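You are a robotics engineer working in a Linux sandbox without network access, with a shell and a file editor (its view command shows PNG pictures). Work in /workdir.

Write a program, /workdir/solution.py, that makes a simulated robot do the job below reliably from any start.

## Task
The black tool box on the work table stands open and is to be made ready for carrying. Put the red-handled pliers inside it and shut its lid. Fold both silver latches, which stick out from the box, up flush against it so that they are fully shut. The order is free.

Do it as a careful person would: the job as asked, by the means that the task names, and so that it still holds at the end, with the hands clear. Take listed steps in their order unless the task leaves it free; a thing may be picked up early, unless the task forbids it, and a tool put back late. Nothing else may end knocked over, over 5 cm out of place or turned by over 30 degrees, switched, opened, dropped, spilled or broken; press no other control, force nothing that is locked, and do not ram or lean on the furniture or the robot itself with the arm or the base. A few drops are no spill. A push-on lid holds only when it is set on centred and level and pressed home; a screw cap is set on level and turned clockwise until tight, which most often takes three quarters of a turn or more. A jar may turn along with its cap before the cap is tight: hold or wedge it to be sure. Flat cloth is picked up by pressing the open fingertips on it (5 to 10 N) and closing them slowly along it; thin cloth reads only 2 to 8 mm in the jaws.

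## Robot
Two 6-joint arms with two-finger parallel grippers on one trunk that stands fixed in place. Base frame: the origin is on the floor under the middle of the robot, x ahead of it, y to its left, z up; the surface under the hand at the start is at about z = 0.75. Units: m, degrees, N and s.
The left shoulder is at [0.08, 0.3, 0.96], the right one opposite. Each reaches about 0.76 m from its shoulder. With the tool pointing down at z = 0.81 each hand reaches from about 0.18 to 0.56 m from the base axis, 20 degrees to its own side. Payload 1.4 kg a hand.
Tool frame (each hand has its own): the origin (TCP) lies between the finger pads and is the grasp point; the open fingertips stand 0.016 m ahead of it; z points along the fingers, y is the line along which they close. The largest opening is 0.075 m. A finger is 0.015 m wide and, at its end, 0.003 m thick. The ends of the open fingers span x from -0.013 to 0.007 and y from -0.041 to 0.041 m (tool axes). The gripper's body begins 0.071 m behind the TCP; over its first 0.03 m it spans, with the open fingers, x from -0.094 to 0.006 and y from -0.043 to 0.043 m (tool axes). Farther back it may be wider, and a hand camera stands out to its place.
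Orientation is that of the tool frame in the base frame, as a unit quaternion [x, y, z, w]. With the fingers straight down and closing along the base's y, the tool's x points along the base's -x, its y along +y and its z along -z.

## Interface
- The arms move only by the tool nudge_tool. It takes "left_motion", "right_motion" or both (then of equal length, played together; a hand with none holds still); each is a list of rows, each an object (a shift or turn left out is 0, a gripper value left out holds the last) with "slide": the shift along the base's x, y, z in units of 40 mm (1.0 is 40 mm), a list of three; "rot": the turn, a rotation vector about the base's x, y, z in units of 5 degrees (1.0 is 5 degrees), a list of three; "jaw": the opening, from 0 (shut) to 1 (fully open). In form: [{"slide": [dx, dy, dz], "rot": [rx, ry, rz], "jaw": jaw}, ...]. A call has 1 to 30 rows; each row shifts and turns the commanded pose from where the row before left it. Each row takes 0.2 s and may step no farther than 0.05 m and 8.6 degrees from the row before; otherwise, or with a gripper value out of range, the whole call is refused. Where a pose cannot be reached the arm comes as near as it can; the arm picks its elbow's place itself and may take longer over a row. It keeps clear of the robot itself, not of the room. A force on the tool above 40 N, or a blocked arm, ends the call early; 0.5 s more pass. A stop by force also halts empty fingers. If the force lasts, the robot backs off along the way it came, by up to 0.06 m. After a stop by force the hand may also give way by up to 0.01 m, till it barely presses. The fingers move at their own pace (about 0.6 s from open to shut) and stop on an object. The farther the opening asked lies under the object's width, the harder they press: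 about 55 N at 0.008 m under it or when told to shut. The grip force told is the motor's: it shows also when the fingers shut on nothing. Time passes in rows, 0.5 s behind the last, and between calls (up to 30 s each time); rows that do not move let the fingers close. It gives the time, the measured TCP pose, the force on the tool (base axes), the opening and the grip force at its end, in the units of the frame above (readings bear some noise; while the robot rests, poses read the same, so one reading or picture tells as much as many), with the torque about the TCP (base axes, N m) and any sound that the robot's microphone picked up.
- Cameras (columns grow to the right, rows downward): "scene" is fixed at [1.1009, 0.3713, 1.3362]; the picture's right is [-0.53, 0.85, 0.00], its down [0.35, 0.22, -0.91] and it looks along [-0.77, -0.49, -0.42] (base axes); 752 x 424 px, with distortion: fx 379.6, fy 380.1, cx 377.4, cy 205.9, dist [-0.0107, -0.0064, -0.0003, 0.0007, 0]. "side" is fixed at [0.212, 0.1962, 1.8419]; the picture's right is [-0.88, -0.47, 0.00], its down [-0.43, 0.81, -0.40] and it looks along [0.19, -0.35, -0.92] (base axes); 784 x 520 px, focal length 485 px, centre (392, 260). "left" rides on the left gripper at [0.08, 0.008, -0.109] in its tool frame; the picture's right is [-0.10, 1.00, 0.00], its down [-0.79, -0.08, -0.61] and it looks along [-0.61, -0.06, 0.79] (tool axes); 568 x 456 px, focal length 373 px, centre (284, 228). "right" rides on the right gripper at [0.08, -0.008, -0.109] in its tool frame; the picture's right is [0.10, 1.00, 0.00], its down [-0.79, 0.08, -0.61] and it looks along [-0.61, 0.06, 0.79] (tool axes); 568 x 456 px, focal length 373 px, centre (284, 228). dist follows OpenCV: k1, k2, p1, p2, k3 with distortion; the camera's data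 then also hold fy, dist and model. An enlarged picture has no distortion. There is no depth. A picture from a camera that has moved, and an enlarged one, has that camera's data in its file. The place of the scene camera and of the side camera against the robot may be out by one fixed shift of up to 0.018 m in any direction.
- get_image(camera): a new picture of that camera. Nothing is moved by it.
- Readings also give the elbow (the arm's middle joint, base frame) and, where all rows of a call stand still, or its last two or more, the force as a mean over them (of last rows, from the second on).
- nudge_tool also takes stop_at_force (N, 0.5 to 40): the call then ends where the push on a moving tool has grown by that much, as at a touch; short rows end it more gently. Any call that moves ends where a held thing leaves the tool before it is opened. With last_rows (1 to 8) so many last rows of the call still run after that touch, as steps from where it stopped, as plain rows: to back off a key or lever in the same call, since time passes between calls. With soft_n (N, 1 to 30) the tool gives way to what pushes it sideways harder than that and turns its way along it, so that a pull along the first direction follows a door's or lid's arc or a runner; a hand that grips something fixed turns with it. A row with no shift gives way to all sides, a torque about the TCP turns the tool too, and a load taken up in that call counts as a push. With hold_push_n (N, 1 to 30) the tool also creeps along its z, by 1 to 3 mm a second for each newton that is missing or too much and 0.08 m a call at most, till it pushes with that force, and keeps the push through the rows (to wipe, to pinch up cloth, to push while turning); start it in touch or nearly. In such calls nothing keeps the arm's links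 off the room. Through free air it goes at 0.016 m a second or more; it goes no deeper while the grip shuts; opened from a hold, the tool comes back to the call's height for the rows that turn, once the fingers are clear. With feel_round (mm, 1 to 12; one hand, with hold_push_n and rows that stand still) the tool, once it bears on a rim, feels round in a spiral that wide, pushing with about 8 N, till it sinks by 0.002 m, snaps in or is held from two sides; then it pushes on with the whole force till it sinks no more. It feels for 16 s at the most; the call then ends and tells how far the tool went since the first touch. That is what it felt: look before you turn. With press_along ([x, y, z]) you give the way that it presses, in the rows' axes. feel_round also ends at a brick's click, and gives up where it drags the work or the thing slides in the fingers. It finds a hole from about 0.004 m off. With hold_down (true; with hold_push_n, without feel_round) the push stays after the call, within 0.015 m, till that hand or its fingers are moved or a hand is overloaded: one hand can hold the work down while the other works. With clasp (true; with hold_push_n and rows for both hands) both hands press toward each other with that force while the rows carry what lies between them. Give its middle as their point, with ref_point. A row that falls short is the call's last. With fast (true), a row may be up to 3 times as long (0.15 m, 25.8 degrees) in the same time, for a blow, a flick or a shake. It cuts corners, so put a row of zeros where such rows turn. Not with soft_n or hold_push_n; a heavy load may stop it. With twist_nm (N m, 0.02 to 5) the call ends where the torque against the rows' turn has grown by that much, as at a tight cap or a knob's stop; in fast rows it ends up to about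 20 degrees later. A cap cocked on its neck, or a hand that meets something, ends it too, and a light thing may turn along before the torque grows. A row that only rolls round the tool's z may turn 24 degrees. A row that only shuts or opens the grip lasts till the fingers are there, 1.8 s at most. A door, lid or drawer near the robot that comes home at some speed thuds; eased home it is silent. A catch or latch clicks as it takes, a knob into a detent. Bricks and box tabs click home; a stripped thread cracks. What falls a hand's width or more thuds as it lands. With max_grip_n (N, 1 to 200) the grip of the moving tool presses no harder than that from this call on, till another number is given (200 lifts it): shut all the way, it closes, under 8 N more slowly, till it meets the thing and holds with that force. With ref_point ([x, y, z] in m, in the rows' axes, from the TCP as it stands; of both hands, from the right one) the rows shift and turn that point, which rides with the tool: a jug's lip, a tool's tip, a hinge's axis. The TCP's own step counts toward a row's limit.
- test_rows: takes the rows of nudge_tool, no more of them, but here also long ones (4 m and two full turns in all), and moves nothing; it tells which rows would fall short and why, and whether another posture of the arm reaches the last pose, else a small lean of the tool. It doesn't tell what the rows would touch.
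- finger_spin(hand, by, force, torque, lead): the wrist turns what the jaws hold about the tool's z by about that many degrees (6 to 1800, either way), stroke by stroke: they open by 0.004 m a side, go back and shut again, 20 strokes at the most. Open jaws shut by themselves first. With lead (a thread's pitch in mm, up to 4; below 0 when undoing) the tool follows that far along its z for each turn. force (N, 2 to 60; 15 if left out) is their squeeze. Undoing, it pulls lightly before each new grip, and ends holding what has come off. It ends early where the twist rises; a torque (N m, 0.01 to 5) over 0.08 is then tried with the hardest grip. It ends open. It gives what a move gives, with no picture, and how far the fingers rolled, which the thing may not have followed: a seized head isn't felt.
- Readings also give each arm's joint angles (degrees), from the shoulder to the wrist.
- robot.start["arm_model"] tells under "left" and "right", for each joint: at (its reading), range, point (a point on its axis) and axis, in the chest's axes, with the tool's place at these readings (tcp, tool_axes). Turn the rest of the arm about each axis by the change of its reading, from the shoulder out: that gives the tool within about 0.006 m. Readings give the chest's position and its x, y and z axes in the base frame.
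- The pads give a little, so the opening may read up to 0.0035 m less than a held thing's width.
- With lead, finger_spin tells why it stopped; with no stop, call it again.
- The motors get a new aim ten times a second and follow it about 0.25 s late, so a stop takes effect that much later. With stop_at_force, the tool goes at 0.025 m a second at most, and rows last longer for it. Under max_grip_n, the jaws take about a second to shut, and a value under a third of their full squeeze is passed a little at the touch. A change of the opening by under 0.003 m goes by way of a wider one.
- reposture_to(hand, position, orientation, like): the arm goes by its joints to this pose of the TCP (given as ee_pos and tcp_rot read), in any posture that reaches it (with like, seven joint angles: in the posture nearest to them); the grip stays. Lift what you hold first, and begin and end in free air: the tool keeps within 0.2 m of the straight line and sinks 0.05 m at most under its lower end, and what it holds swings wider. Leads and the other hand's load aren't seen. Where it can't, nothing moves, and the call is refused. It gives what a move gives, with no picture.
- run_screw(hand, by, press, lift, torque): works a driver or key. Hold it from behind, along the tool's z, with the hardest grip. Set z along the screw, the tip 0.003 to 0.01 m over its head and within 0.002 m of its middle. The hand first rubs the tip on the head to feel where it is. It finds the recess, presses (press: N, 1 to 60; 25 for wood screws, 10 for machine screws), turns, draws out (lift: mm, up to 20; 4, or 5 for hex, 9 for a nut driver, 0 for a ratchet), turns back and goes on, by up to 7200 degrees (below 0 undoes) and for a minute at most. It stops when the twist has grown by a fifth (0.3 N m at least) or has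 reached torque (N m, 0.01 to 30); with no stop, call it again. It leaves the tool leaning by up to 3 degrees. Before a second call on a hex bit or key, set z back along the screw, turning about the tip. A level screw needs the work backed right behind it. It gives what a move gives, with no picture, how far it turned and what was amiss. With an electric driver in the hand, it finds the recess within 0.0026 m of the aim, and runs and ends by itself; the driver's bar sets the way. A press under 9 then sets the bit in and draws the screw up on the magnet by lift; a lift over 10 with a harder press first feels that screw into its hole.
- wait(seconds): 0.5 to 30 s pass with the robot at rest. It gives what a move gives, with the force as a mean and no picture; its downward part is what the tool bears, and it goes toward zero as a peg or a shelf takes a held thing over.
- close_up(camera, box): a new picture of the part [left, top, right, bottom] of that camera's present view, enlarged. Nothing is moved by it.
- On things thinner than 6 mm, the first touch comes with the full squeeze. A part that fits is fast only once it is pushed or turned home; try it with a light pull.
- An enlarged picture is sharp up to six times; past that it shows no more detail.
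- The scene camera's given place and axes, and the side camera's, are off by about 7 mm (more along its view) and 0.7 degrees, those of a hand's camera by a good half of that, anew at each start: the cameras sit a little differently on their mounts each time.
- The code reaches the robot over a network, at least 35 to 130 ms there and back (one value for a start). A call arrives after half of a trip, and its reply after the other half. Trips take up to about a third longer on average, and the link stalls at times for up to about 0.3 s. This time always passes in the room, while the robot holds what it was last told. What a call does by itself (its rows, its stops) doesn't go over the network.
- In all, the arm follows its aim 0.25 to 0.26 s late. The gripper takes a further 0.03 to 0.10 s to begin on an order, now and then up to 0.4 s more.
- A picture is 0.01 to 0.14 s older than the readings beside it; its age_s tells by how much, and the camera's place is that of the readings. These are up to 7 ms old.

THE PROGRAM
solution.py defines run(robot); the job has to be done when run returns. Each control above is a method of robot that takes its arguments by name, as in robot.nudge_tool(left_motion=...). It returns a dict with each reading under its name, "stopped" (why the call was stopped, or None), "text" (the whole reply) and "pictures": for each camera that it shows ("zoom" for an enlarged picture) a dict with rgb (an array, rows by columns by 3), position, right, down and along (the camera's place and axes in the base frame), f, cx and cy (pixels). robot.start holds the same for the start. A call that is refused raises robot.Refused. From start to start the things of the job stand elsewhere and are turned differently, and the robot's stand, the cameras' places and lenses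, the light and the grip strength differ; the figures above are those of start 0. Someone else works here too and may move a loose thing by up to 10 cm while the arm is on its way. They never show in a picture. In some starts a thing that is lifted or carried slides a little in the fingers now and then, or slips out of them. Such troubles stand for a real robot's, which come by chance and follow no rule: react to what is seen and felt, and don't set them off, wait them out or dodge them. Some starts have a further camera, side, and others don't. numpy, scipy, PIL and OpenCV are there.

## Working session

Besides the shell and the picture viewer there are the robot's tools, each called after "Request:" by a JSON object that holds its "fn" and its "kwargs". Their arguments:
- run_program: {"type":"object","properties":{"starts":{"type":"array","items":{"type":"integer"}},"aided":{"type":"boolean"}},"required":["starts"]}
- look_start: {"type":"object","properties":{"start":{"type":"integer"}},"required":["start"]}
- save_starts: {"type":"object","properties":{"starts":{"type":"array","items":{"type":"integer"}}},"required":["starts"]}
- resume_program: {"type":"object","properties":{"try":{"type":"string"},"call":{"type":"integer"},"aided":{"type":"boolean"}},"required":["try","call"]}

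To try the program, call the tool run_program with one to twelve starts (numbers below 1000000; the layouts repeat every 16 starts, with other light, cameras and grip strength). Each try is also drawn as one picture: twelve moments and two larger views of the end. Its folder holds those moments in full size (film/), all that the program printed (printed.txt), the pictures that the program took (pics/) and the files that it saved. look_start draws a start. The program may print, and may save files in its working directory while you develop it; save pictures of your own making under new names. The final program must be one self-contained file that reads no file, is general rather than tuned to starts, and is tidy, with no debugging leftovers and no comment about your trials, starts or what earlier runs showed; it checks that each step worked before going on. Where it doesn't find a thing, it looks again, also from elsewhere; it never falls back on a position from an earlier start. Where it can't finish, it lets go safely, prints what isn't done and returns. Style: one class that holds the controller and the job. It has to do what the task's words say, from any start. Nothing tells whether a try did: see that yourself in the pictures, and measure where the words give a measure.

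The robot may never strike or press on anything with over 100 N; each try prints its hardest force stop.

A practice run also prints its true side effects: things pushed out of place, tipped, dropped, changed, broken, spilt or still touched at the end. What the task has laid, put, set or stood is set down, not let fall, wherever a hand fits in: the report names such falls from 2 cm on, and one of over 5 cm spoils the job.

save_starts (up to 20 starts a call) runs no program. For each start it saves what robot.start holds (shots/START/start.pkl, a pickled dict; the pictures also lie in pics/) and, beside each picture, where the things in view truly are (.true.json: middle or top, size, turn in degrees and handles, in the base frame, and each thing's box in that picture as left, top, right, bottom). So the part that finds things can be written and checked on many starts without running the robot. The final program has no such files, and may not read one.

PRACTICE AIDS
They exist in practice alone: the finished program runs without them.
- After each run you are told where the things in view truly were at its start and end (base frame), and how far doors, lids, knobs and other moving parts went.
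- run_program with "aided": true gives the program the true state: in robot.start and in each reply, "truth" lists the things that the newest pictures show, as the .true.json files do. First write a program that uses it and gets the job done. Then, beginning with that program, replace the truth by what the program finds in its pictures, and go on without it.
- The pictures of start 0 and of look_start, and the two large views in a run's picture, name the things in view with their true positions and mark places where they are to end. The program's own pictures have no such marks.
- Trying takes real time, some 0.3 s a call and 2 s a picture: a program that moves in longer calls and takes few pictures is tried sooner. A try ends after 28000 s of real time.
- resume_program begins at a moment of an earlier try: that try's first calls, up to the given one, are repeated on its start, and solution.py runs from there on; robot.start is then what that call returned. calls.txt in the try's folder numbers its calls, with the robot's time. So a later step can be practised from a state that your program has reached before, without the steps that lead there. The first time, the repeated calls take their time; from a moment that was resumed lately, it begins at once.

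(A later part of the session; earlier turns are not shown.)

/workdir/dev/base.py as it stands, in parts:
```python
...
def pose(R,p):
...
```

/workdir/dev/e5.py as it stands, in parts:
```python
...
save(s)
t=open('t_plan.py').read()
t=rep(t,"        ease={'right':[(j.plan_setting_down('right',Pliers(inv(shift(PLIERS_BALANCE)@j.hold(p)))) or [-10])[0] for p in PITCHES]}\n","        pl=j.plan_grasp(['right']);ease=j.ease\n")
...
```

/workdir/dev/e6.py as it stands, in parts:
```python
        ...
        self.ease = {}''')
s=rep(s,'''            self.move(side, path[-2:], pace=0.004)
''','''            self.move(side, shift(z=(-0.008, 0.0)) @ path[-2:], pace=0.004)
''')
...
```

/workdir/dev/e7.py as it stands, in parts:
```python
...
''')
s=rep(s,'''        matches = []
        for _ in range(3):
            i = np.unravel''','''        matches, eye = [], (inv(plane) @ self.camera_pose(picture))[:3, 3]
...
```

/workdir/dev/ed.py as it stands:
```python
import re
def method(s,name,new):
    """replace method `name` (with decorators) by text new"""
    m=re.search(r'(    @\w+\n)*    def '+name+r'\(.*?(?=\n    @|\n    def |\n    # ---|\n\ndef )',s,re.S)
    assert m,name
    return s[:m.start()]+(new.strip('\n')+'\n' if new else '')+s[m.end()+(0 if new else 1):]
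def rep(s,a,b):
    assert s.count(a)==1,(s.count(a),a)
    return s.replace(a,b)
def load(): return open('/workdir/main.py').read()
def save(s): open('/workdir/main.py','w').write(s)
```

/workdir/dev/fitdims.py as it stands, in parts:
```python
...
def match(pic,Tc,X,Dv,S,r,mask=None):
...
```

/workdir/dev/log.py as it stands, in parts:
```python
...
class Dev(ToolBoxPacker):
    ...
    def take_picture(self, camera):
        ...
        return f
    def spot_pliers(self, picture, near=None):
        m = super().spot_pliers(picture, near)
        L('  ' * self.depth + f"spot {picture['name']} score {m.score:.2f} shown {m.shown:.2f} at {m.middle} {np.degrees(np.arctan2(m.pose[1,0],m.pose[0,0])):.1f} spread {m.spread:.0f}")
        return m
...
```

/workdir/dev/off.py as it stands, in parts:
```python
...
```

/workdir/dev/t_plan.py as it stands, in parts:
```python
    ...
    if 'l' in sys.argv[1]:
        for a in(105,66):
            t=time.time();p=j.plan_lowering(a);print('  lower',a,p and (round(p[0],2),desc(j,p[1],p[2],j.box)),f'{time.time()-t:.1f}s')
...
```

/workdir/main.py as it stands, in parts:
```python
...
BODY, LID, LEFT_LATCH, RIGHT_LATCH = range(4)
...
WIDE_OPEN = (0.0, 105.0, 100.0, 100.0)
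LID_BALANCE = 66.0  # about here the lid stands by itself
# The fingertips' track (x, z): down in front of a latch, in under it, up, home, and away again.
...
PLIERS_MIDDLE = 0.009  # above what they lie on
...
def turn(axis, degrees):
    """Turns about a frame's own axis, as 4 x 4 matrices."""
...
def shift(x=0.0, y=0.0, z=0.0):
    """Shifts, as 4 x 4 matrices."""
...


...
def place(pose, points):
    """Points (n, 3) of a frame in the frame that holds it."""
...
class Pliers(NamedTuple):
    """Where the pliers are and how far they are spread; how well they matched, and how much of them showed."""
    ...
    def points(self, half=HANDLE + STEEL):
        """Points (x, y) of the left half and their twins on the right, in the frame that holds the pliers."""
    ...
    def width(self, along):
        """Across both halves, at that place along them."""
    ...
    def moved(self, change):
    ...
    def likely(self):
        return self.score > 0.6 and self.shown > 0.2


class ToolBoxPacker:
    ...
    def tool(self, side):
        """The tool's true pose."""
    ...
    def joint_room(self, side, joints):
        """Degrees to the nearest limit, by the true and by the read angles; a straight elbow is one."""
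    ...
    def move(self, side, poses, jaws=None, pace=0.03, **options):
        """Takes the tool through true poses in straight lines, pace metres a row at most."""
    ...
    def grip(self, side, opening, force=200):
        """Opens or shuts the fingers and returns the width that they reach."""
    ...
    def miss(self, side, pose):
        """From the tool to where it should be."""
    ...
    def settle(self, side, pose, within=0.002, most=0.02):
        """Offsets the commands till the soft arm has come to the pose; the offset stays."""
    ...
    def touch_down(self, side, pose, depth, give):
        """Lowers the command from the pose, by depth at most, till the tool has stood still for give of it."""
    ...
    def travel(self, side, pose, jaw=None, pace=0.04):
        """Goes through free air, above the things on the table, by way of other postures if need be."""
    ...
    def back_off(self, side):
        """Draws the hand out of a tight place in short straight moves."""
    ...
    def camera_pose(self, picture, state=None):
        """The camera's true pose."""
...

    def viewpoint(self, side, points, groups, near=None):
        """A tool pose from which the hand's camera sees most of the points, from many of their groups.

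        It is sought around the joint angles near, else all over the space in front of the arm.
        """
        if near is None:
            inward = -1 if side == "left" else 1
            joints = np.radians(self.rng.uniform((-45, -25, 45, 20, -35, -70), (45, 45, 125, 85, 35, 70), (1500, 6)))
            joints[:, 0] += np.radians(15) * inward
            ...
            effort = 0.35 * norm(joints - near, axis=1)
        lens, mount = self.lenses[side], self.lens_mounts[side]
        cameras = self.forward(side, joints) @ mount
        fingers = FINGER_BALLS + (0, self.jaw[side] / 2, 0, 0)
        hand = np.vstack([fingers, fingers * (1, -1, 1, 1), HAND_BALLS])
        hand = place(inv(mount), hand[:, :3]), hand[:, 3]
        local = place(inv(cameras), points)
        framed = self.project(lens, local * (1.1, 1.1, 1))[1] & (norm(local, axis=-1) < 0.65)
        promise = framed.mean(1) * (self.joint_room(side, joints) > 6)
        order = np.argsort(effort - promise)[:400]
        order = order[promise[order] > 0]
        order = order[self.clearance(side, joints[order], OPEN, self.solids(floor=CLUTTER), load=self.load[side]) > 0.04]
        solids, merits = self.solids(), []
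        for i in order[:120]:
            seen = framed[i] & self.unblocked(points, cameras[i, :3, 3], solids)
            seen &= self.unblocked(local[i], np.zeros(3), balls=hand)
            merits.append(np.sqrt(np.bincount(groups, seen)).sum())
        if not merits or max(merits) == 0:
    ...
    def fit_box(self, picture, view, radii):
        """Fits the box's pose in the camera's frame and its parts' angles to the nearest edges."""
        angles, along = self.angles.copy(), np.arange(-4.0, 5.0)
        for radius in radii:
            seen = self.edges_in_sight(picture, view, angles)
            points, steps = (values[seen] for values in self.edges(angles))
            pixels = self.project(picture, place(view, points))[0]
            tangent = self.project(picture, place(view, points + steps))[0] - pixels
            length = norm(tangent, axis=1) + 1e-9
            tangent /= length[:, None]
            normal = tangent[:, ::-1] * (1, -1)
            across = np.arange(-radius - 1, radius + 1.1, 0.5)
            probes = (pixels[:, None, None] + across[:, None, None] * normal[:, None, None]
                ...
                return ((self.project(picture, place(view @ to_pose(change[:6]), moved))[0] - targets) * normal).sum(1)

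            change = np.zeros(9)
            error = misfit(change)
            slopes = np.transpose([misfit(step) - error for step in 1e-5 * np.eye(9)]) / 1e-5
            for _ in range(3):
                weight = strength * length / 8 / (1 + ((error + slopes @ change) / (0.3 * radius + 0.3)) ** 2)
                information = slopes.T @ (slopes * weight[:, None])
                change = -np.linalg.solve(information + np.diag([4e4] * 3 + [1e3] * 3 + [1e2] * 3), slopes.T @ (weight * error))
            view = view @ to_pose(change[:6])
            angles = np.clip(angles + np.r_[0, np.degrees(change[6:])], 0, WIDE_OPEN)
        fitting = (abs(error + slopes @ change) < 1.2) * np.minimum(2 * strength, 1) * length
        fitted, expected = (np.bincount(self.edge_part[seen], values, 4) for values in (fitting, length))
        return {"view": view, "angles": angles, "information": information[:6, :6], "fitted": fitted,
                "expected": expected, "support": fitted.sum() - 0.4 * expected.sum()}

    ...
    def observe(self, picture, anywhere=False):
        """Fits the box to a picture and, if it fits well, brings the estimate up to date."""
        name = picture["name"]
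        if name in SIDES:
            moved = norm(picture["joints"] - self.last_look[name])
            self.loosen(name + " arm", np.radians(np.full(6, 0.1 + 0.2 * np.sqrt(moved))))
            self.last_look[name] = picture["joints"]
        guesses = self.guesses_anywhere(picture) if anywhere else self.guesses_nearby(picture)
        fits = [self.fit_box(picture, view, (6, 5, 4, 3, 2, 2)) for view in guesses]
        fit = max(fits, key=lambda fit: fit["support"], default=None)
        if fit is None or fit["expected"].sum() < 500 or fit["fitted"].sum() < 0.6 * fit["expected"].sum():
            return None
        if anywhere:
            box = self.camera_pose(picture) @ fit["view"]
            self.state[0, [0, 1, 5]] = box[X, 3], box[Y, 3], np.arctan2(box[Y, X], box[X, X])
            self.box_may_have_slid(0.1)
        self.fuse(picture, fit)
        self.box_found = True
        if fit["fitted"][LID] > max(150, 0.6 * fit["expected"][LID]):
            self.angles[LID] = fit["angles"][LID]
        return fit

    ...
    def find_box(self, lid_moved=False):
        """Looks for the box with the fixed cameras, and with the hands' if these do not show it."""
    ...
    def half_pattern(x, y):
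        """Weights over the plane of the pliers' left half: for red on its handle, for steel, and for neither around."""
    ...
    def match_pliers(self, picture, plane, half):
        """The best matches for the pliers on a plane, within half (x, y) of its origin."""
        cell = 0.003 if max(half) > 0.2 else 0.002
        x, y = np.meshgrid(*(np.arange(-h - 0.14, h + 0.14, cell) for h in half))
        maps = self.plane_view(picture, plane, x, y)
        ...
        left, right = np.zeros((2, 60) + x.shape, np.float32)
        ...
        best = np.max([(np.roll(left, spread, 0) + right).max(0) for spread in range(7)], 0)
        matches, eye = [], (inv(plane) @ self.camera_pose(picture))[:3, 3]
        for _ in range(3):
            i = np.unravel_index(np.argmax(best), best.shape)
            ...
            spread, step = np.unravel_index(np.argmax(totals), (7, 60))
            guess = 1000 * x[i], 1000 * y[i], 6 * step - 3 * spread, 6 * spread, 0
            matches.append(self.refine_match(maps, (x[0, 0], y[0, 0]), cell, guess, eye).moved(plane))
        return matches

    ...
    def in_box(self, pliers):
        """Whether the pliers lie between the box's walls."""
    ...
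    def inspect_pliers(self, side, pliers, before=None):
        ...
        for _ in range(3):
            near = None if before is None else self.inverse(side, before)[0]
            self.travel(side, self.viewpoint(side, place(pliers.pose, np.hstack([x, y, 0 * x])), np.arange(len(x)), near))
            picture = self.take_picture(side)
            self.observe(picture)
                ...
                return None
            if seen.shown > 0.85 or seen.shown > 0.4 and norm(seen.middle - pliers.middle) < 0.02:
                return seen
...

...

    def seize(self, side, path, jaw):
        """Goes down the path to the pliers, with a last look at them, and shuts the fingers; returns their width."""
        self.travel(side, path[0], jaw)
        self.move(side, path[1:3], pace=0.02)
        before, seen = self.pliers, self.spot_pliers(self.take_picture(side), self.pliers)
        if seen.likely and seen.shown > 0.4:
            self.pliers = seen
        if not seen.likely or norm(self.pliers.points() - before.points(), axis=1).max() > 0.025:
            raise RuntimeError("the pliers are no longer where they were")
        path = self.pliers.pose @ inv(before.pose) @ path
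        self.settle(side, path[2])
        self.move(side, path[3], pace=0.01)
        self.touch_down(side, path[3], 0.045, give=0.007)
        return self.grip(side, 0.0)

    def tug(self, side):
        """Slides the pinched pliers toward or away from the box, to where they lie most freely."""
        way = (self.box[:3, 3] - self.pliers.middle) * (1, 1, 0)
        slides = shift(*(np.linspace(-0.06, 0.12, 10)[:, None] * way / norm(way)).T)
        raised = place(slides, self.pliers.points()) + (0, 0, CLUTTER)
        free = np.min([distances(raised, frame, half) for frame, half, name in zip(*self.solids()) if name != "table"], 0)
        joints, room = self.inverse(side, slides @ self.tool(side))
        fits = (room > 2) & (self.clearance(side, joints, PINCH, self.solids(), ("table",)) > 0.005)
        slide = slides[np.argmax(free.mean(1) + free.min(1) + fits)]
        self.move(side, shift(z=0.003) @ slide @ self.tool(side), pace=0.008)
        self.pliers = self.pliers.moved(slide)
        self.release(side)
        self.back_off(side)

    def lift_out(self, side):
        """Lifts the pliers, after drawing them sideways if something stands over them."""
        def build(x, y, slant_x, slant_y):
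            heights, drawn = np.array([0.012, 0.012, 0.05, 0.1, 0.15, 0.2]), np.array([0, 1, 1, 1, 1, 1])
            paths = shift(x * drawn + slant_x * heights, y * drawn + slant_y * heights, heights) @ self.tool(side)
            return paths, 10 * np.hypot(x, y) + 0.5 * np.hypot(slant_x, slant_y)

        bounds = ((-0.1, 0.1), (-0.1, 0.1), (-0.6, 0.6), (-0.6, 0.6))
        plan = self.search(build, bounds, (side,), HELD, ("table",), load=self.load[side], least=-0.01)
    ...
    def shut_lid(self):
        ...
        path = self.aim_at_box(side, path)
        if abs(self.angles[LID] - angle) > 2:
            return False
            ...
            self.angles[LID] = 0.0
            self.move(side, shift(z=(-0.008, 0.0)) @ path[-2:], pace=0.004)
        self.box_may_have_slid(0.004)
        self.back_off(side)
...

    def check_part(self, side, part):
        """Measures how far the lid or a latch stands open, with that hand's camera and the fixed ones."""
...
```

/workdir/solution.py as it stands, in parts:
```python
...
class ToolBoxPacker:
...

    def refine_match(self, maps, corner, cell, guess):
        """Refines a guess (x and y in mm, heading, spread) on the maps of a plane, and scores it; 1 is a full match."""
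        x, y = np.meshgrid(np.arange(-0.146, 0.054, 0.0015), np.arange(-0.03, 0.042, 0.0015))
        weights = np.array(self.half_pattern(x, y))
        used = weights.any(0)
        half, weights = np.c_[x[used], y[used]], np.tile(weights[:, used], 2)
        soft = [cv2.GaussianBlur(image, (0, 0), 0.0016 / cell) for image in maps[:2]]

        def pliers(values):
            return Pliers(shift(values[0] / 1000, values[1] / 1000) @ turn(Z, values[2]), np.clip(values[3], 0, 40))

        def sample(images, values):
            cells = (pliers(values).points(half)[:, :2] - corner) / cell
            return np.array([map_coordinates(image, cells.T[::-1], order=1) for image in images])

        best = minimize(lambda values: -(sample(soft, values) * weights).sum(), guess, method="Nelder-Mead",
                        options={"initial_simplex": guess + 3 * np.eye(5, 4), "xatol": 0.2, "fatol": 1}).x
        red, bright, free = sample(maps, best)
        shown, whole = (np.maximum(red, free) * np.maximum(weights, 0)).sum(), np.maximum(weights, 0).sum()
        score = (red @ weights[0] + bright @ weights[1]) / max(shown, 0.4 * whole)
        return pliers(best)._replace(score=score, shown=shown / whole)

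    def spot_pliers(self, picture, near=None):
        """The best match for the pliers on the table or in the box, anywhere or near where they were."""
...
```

View /workdir/v/a.jpg

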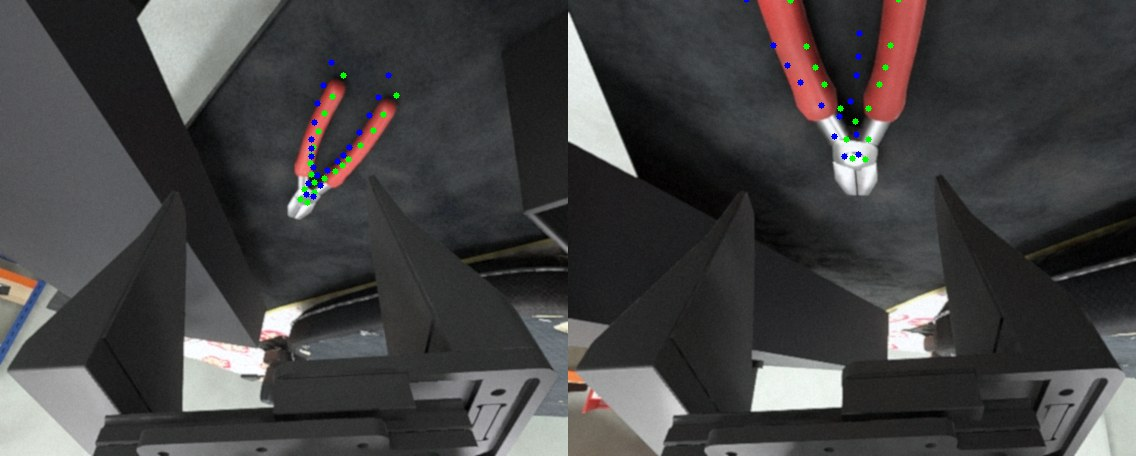

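```bash
cd /workdir/dev && cat > e8.py <<'EOF'
from ed import *
s=load()
# plane-only matching
s=rep(s,'''            guess = 1000 * x[i], 1000 * y[i], 6 * step - 3 * spread, 6 * spread, 0
            matches.append(self.refine_match(maps, (x[0, 0], y[0, 0]), cell, guess, eye).moved(plane))
''','''            guess = 1000 * x[i], 1000 * y[i], 6 * step - 3 * spread, 6 * spread
            matches.append(self.refine_match(maps, (x[0, 0], y[0, 0]), cell, guess).moved(plane))
''')
s=rep(s,'''        matches, eye = [], (inv(plane) @ self.camera_pose(picture))[:3, 3]
''','''        matches = []
''')
s=method(s,'refine_match','''
    def refine_match(self, maps, corner, cell, guess):
        """Refines a guess (x and y in mm, heading, spread) on the maps of a plane, and scores it; 1 is a full match."""
        x, y = np.meshgrid(np.arange(-0.146, 0.054, 0.0015), np.arange(-0.03, 0.042, 0.0015))
        weights = np.array(self.half_pattern(x, y))
        used = weights.any(0)
        half, weights = np.c_[x[used], y[used]], np.tile(weights[:, used], 2)
        soft = [cv2.GaussianBlur(image, (0, 0), 0.0016 / cell) for image in maps[:2]]

        def pliers(values):
            return Pliers(shift(values[0] / 1000, values[1] / 1000) @ turn(Z, values[2]), np.clip(values[3], 0, 40))

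        def sample(images, values):
            cells = (pliers(values).points(half)[:, :2] - corner) / cell
            return np.array([map_coordinates(image, cells.T[::-1], order=1) for image in images])

        best = minimize(lambda values: -(sample(soft, values) * weights).sum(), guess, method="Nelder-Mead",
                        options={"initial_simplex": guess + 3 * np.eye(5, 4), "xatol": 0.2, "fatol": 1}).x
        red, bright, free = sample(maps, best)
        shown, whole = (np.maximum(red, free) * np.maximum(weights, 0)).sum(), np.maximum(weights, 0).sum()
        score = (red @ weights[0] + bright @ weights[1]) / max(shown, 0.4 * whole)
        return pliers(best)._replace(score=score, shown=shown / whole)
''')
s=method(s,'spot_pliers','''
    def spot_pliers(self, picture, near=None, raised=0.0):
        """The best match for the pliers on the table or in the box, anywhere or near where they were."""
        middle, half = ((0.42, 0.0), (0.3, 0.55)) if near is None else (near.middle[:2], (0.11, 0.11))
        matches = self.match_pliers(picture, shift(*middle, self.table + PLIERS_MIDDLE + raised), half)
        if near is None or any(map(self.in_box, [near, *matches])):
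            inside = self.match_pliers(picture, self.box @ shift(z=PLIERS_MIDDLE), (0.01, 0.1))
            matches = [match for match in matches if not self.in_box(match)] + inside
        return max(matches, key=lambda match: match.score * np.sqrt(match.shown))
''')
s=rep(s,"return self.score > 0.6 and self.shown > 0.2","return self.score > 0.56 and self.shown > 0.2")
s=rep(s,'''            self.travel(side, self.viewpoint(side, place(pliers.pose, np.hstack([x, y, 0 * x])), np.arange(len(x)), near))
''','''            points = place(pliers.pose, np.hstack([x, y, 0 * x]))
            self.travel(side, self.viewpoint(side, points, np.arange(len(x)), near, from_above=True))
''')
s=rep(s,"if seen.shown > 0.85 or seen.shown > 0.4 and norm(seen.middle - pliers.middle) < 0.02:","if seen.score > 0.68 and seen.shown > (0.4 if norm(seen.middle - pliers.middle) < 0.02 else 0.85):")
s=rep(s,"def viewpoint(self, side, points, groups, near=None):","def viewpoint(self, side, points, groups, near=None, from_above=False):")
s=rep(s,'''        promise = framed.mean(1) * (self.joint_room(side, joints) > 6)
''','''        if from_above:
            rays = cameras[:, :3, 3] - points.mean(0)
            effort += 0.8 * (1 - rays[:, Z] / norm(rays, axis=1)) + 0.5 * norm(rays, axis=1)
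        promise = framed.mean(1) * (self.joint_room(side, joints) > 6)
''')
s=method(s,'seize','''
    def seize(self, side, path, jaw):
        """Goes down the path and shuts the fingers on the pliers; returns their width.

        A look on the way centres the fingers; a look at the table, whose height is then felt, places them along the pliers.
        """
        self.travel(side, path[0], jaw)
        self.move(side, path[1:3], pace=0.02)
        change = self.pliers_change(side, 0.0)
        change[X, 3] = 0.0
        path = inv(self.pliers.pose) @ path
        self.pliers = self.pliers._replace(pose=self.pliers.pose @ change)
        self.settle(side, self.pliers.pose @ path[2])
        for _ in range(3):
            self.move(side, self.pliers.pose @ path[3], pace=0.01)
            self.touch_down(side, self.pliers.pose @ path[3], 0.045, give=0.007)
            felt = self.pliers.pose[Z, 3] - self.miss(side, self.pliers.pose @ path[4])[Z]
            change = self.pliers_change(side, felt - self.table - PLIERS_MIDDLE)
            self.pliers = self.pliers._replace(pose=self.pliers.pose @ change)
            along, across, _ = (inv(self.pliers.pose) @ self.tool(side) - path[4])[:3, 3]
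            if abs(along) < 0.009 and abs(across) < 0.01:
                return self.grip(side, 0.0)
            self.move(side, shift(z=0.025) @ self.tool(side), pace=0.01)
            self.settle(side, shift(z=0.015) @ self.pliers.pose @ path[3], within=0.001)
        raise RuntimeError("the fingers do not come down around the pliers")

    def pliers_change(self, side, raised):
        """How the pliers lie in their frame as it was thought to be, by a look from right over them."""
        seen = self.spot_pliers(self.take_picture(side), self.pliers, raised)
        change = inv(self.pliers.pose) @ seen.pose
        if not seen.likely:
            raise RuntimeError("the pliers are no longer where they were")
        if (abs(change[:2, 3]) > (0.045, 0.022)).any() or change[X, X] < 0.96 or seen.spread > self.pliers.spread + 12:
            self.pliers = seen
            raise RuntimeError("the pliers have moved")
        return change
''')
# lid
s=rep(s,"LID_BALANCE = 66.0  # about here the lid stands by itself","LID_BALANCE = 58.0  # within some ten degrees of this the lid stands by itself")
s=rep(s,"            self.move(side, shift(z=(-0.008, 0.0)) @ path[-2:], pace=0.004)\n","            self.move(side, path[-2:], pace=0.004)\n")
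s=rep(s,'''        angles, along = self.angles.copy(), np.arange(-4.0, 5.0)
''','''        angles, along = self.angles.copy(), np.arange(-4.0, 5.0)
        damping = np.diag([4e4] * 3 + [1e3] * 3 + [1e2 if 0 < angles[LID] < WIDE_OPEN[LID] else 1e12] + [1e2] * 2)
''')
s=rep(s,"information + np.diag([4e4] * 3 + [1e3] * 3 + [1e2] * 3), slopes","information + damping, slopes")
s=rep(s,'''            self.angles[LID] = fit["angles"][LID]
''','''            self.angles[LID] = round(fit["angles"][LID], 1)
''')
s=rep(s,'''        if abs(self.angles[LID] - angle) > 2:''','''        if abs(self.angles[LID] - angle) > 3:''')
s=rep(s,'''        self.back_off(side)
        self.check_part(side, LID)
''','''        self.back_off(side)
        self.find_box(lid_moved=True)
        self.check_part(side, LID)
''')
save(s)
l=open('log.py').read()
l=rep(l,"def spot_pliers(self, picture, near=None):\n        m = super().spot_pliers(picture, near)","def spot_pliers(self, picture, near=None, raised=0.0):\n        m = super().spot_pliers(picture, near, raised)")
l=rep(l," spread {m.spread:.0f}"," spread {m.spread:.0f} raised {raised:.3f}")
open('log.py','w').write(l)
t=open('t_plan.py').read()
t=rep(t,"for a in(105,66):","for a in(105,68,58,50):")
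open('t_plan.py','w').write(t)
EOF
python e8.py; export OMP_NUM_THREADS=1 OPENBLAS_NUM_THREADS=1; python t_plan.py l 6
```

```text
start 6 [0.591 0.139 0.   ]
  lower 105 None 0.5s
  lower 68 (np.float64(2.06), 'right room 14 [ 0.07  -0.175  0.296] z[ 0.2   0.97 -0.15] -> [-0.068 -0.177  0.165] z[ 0.21  0.98 -0.05]') 3.7s
  lower 58 (np.float64(2.26), 'left room 14 [0.035 0.165 0.293] z[ 0.61  0.   -0.79] -> [-0.075  0.169  0.162] z[ 0.98  0.14 -0.16]') 4.7s
  lower 50 (np.float64(2.41), 'left room 14 [0.008 0.055 0.282] z[ 0.64  0.01 -0.77] -> [-0.075  0.055  0.163] z[ 0.99  0.01 -0.14]') 5.1s
  draw (np.float64(0.31), 'left room 13 [0.176 0.198 0.273] z[ 0.95 -0.   -0.31] -> [0.069 0.198 0.277] z[1.   0.   0.09]')
```

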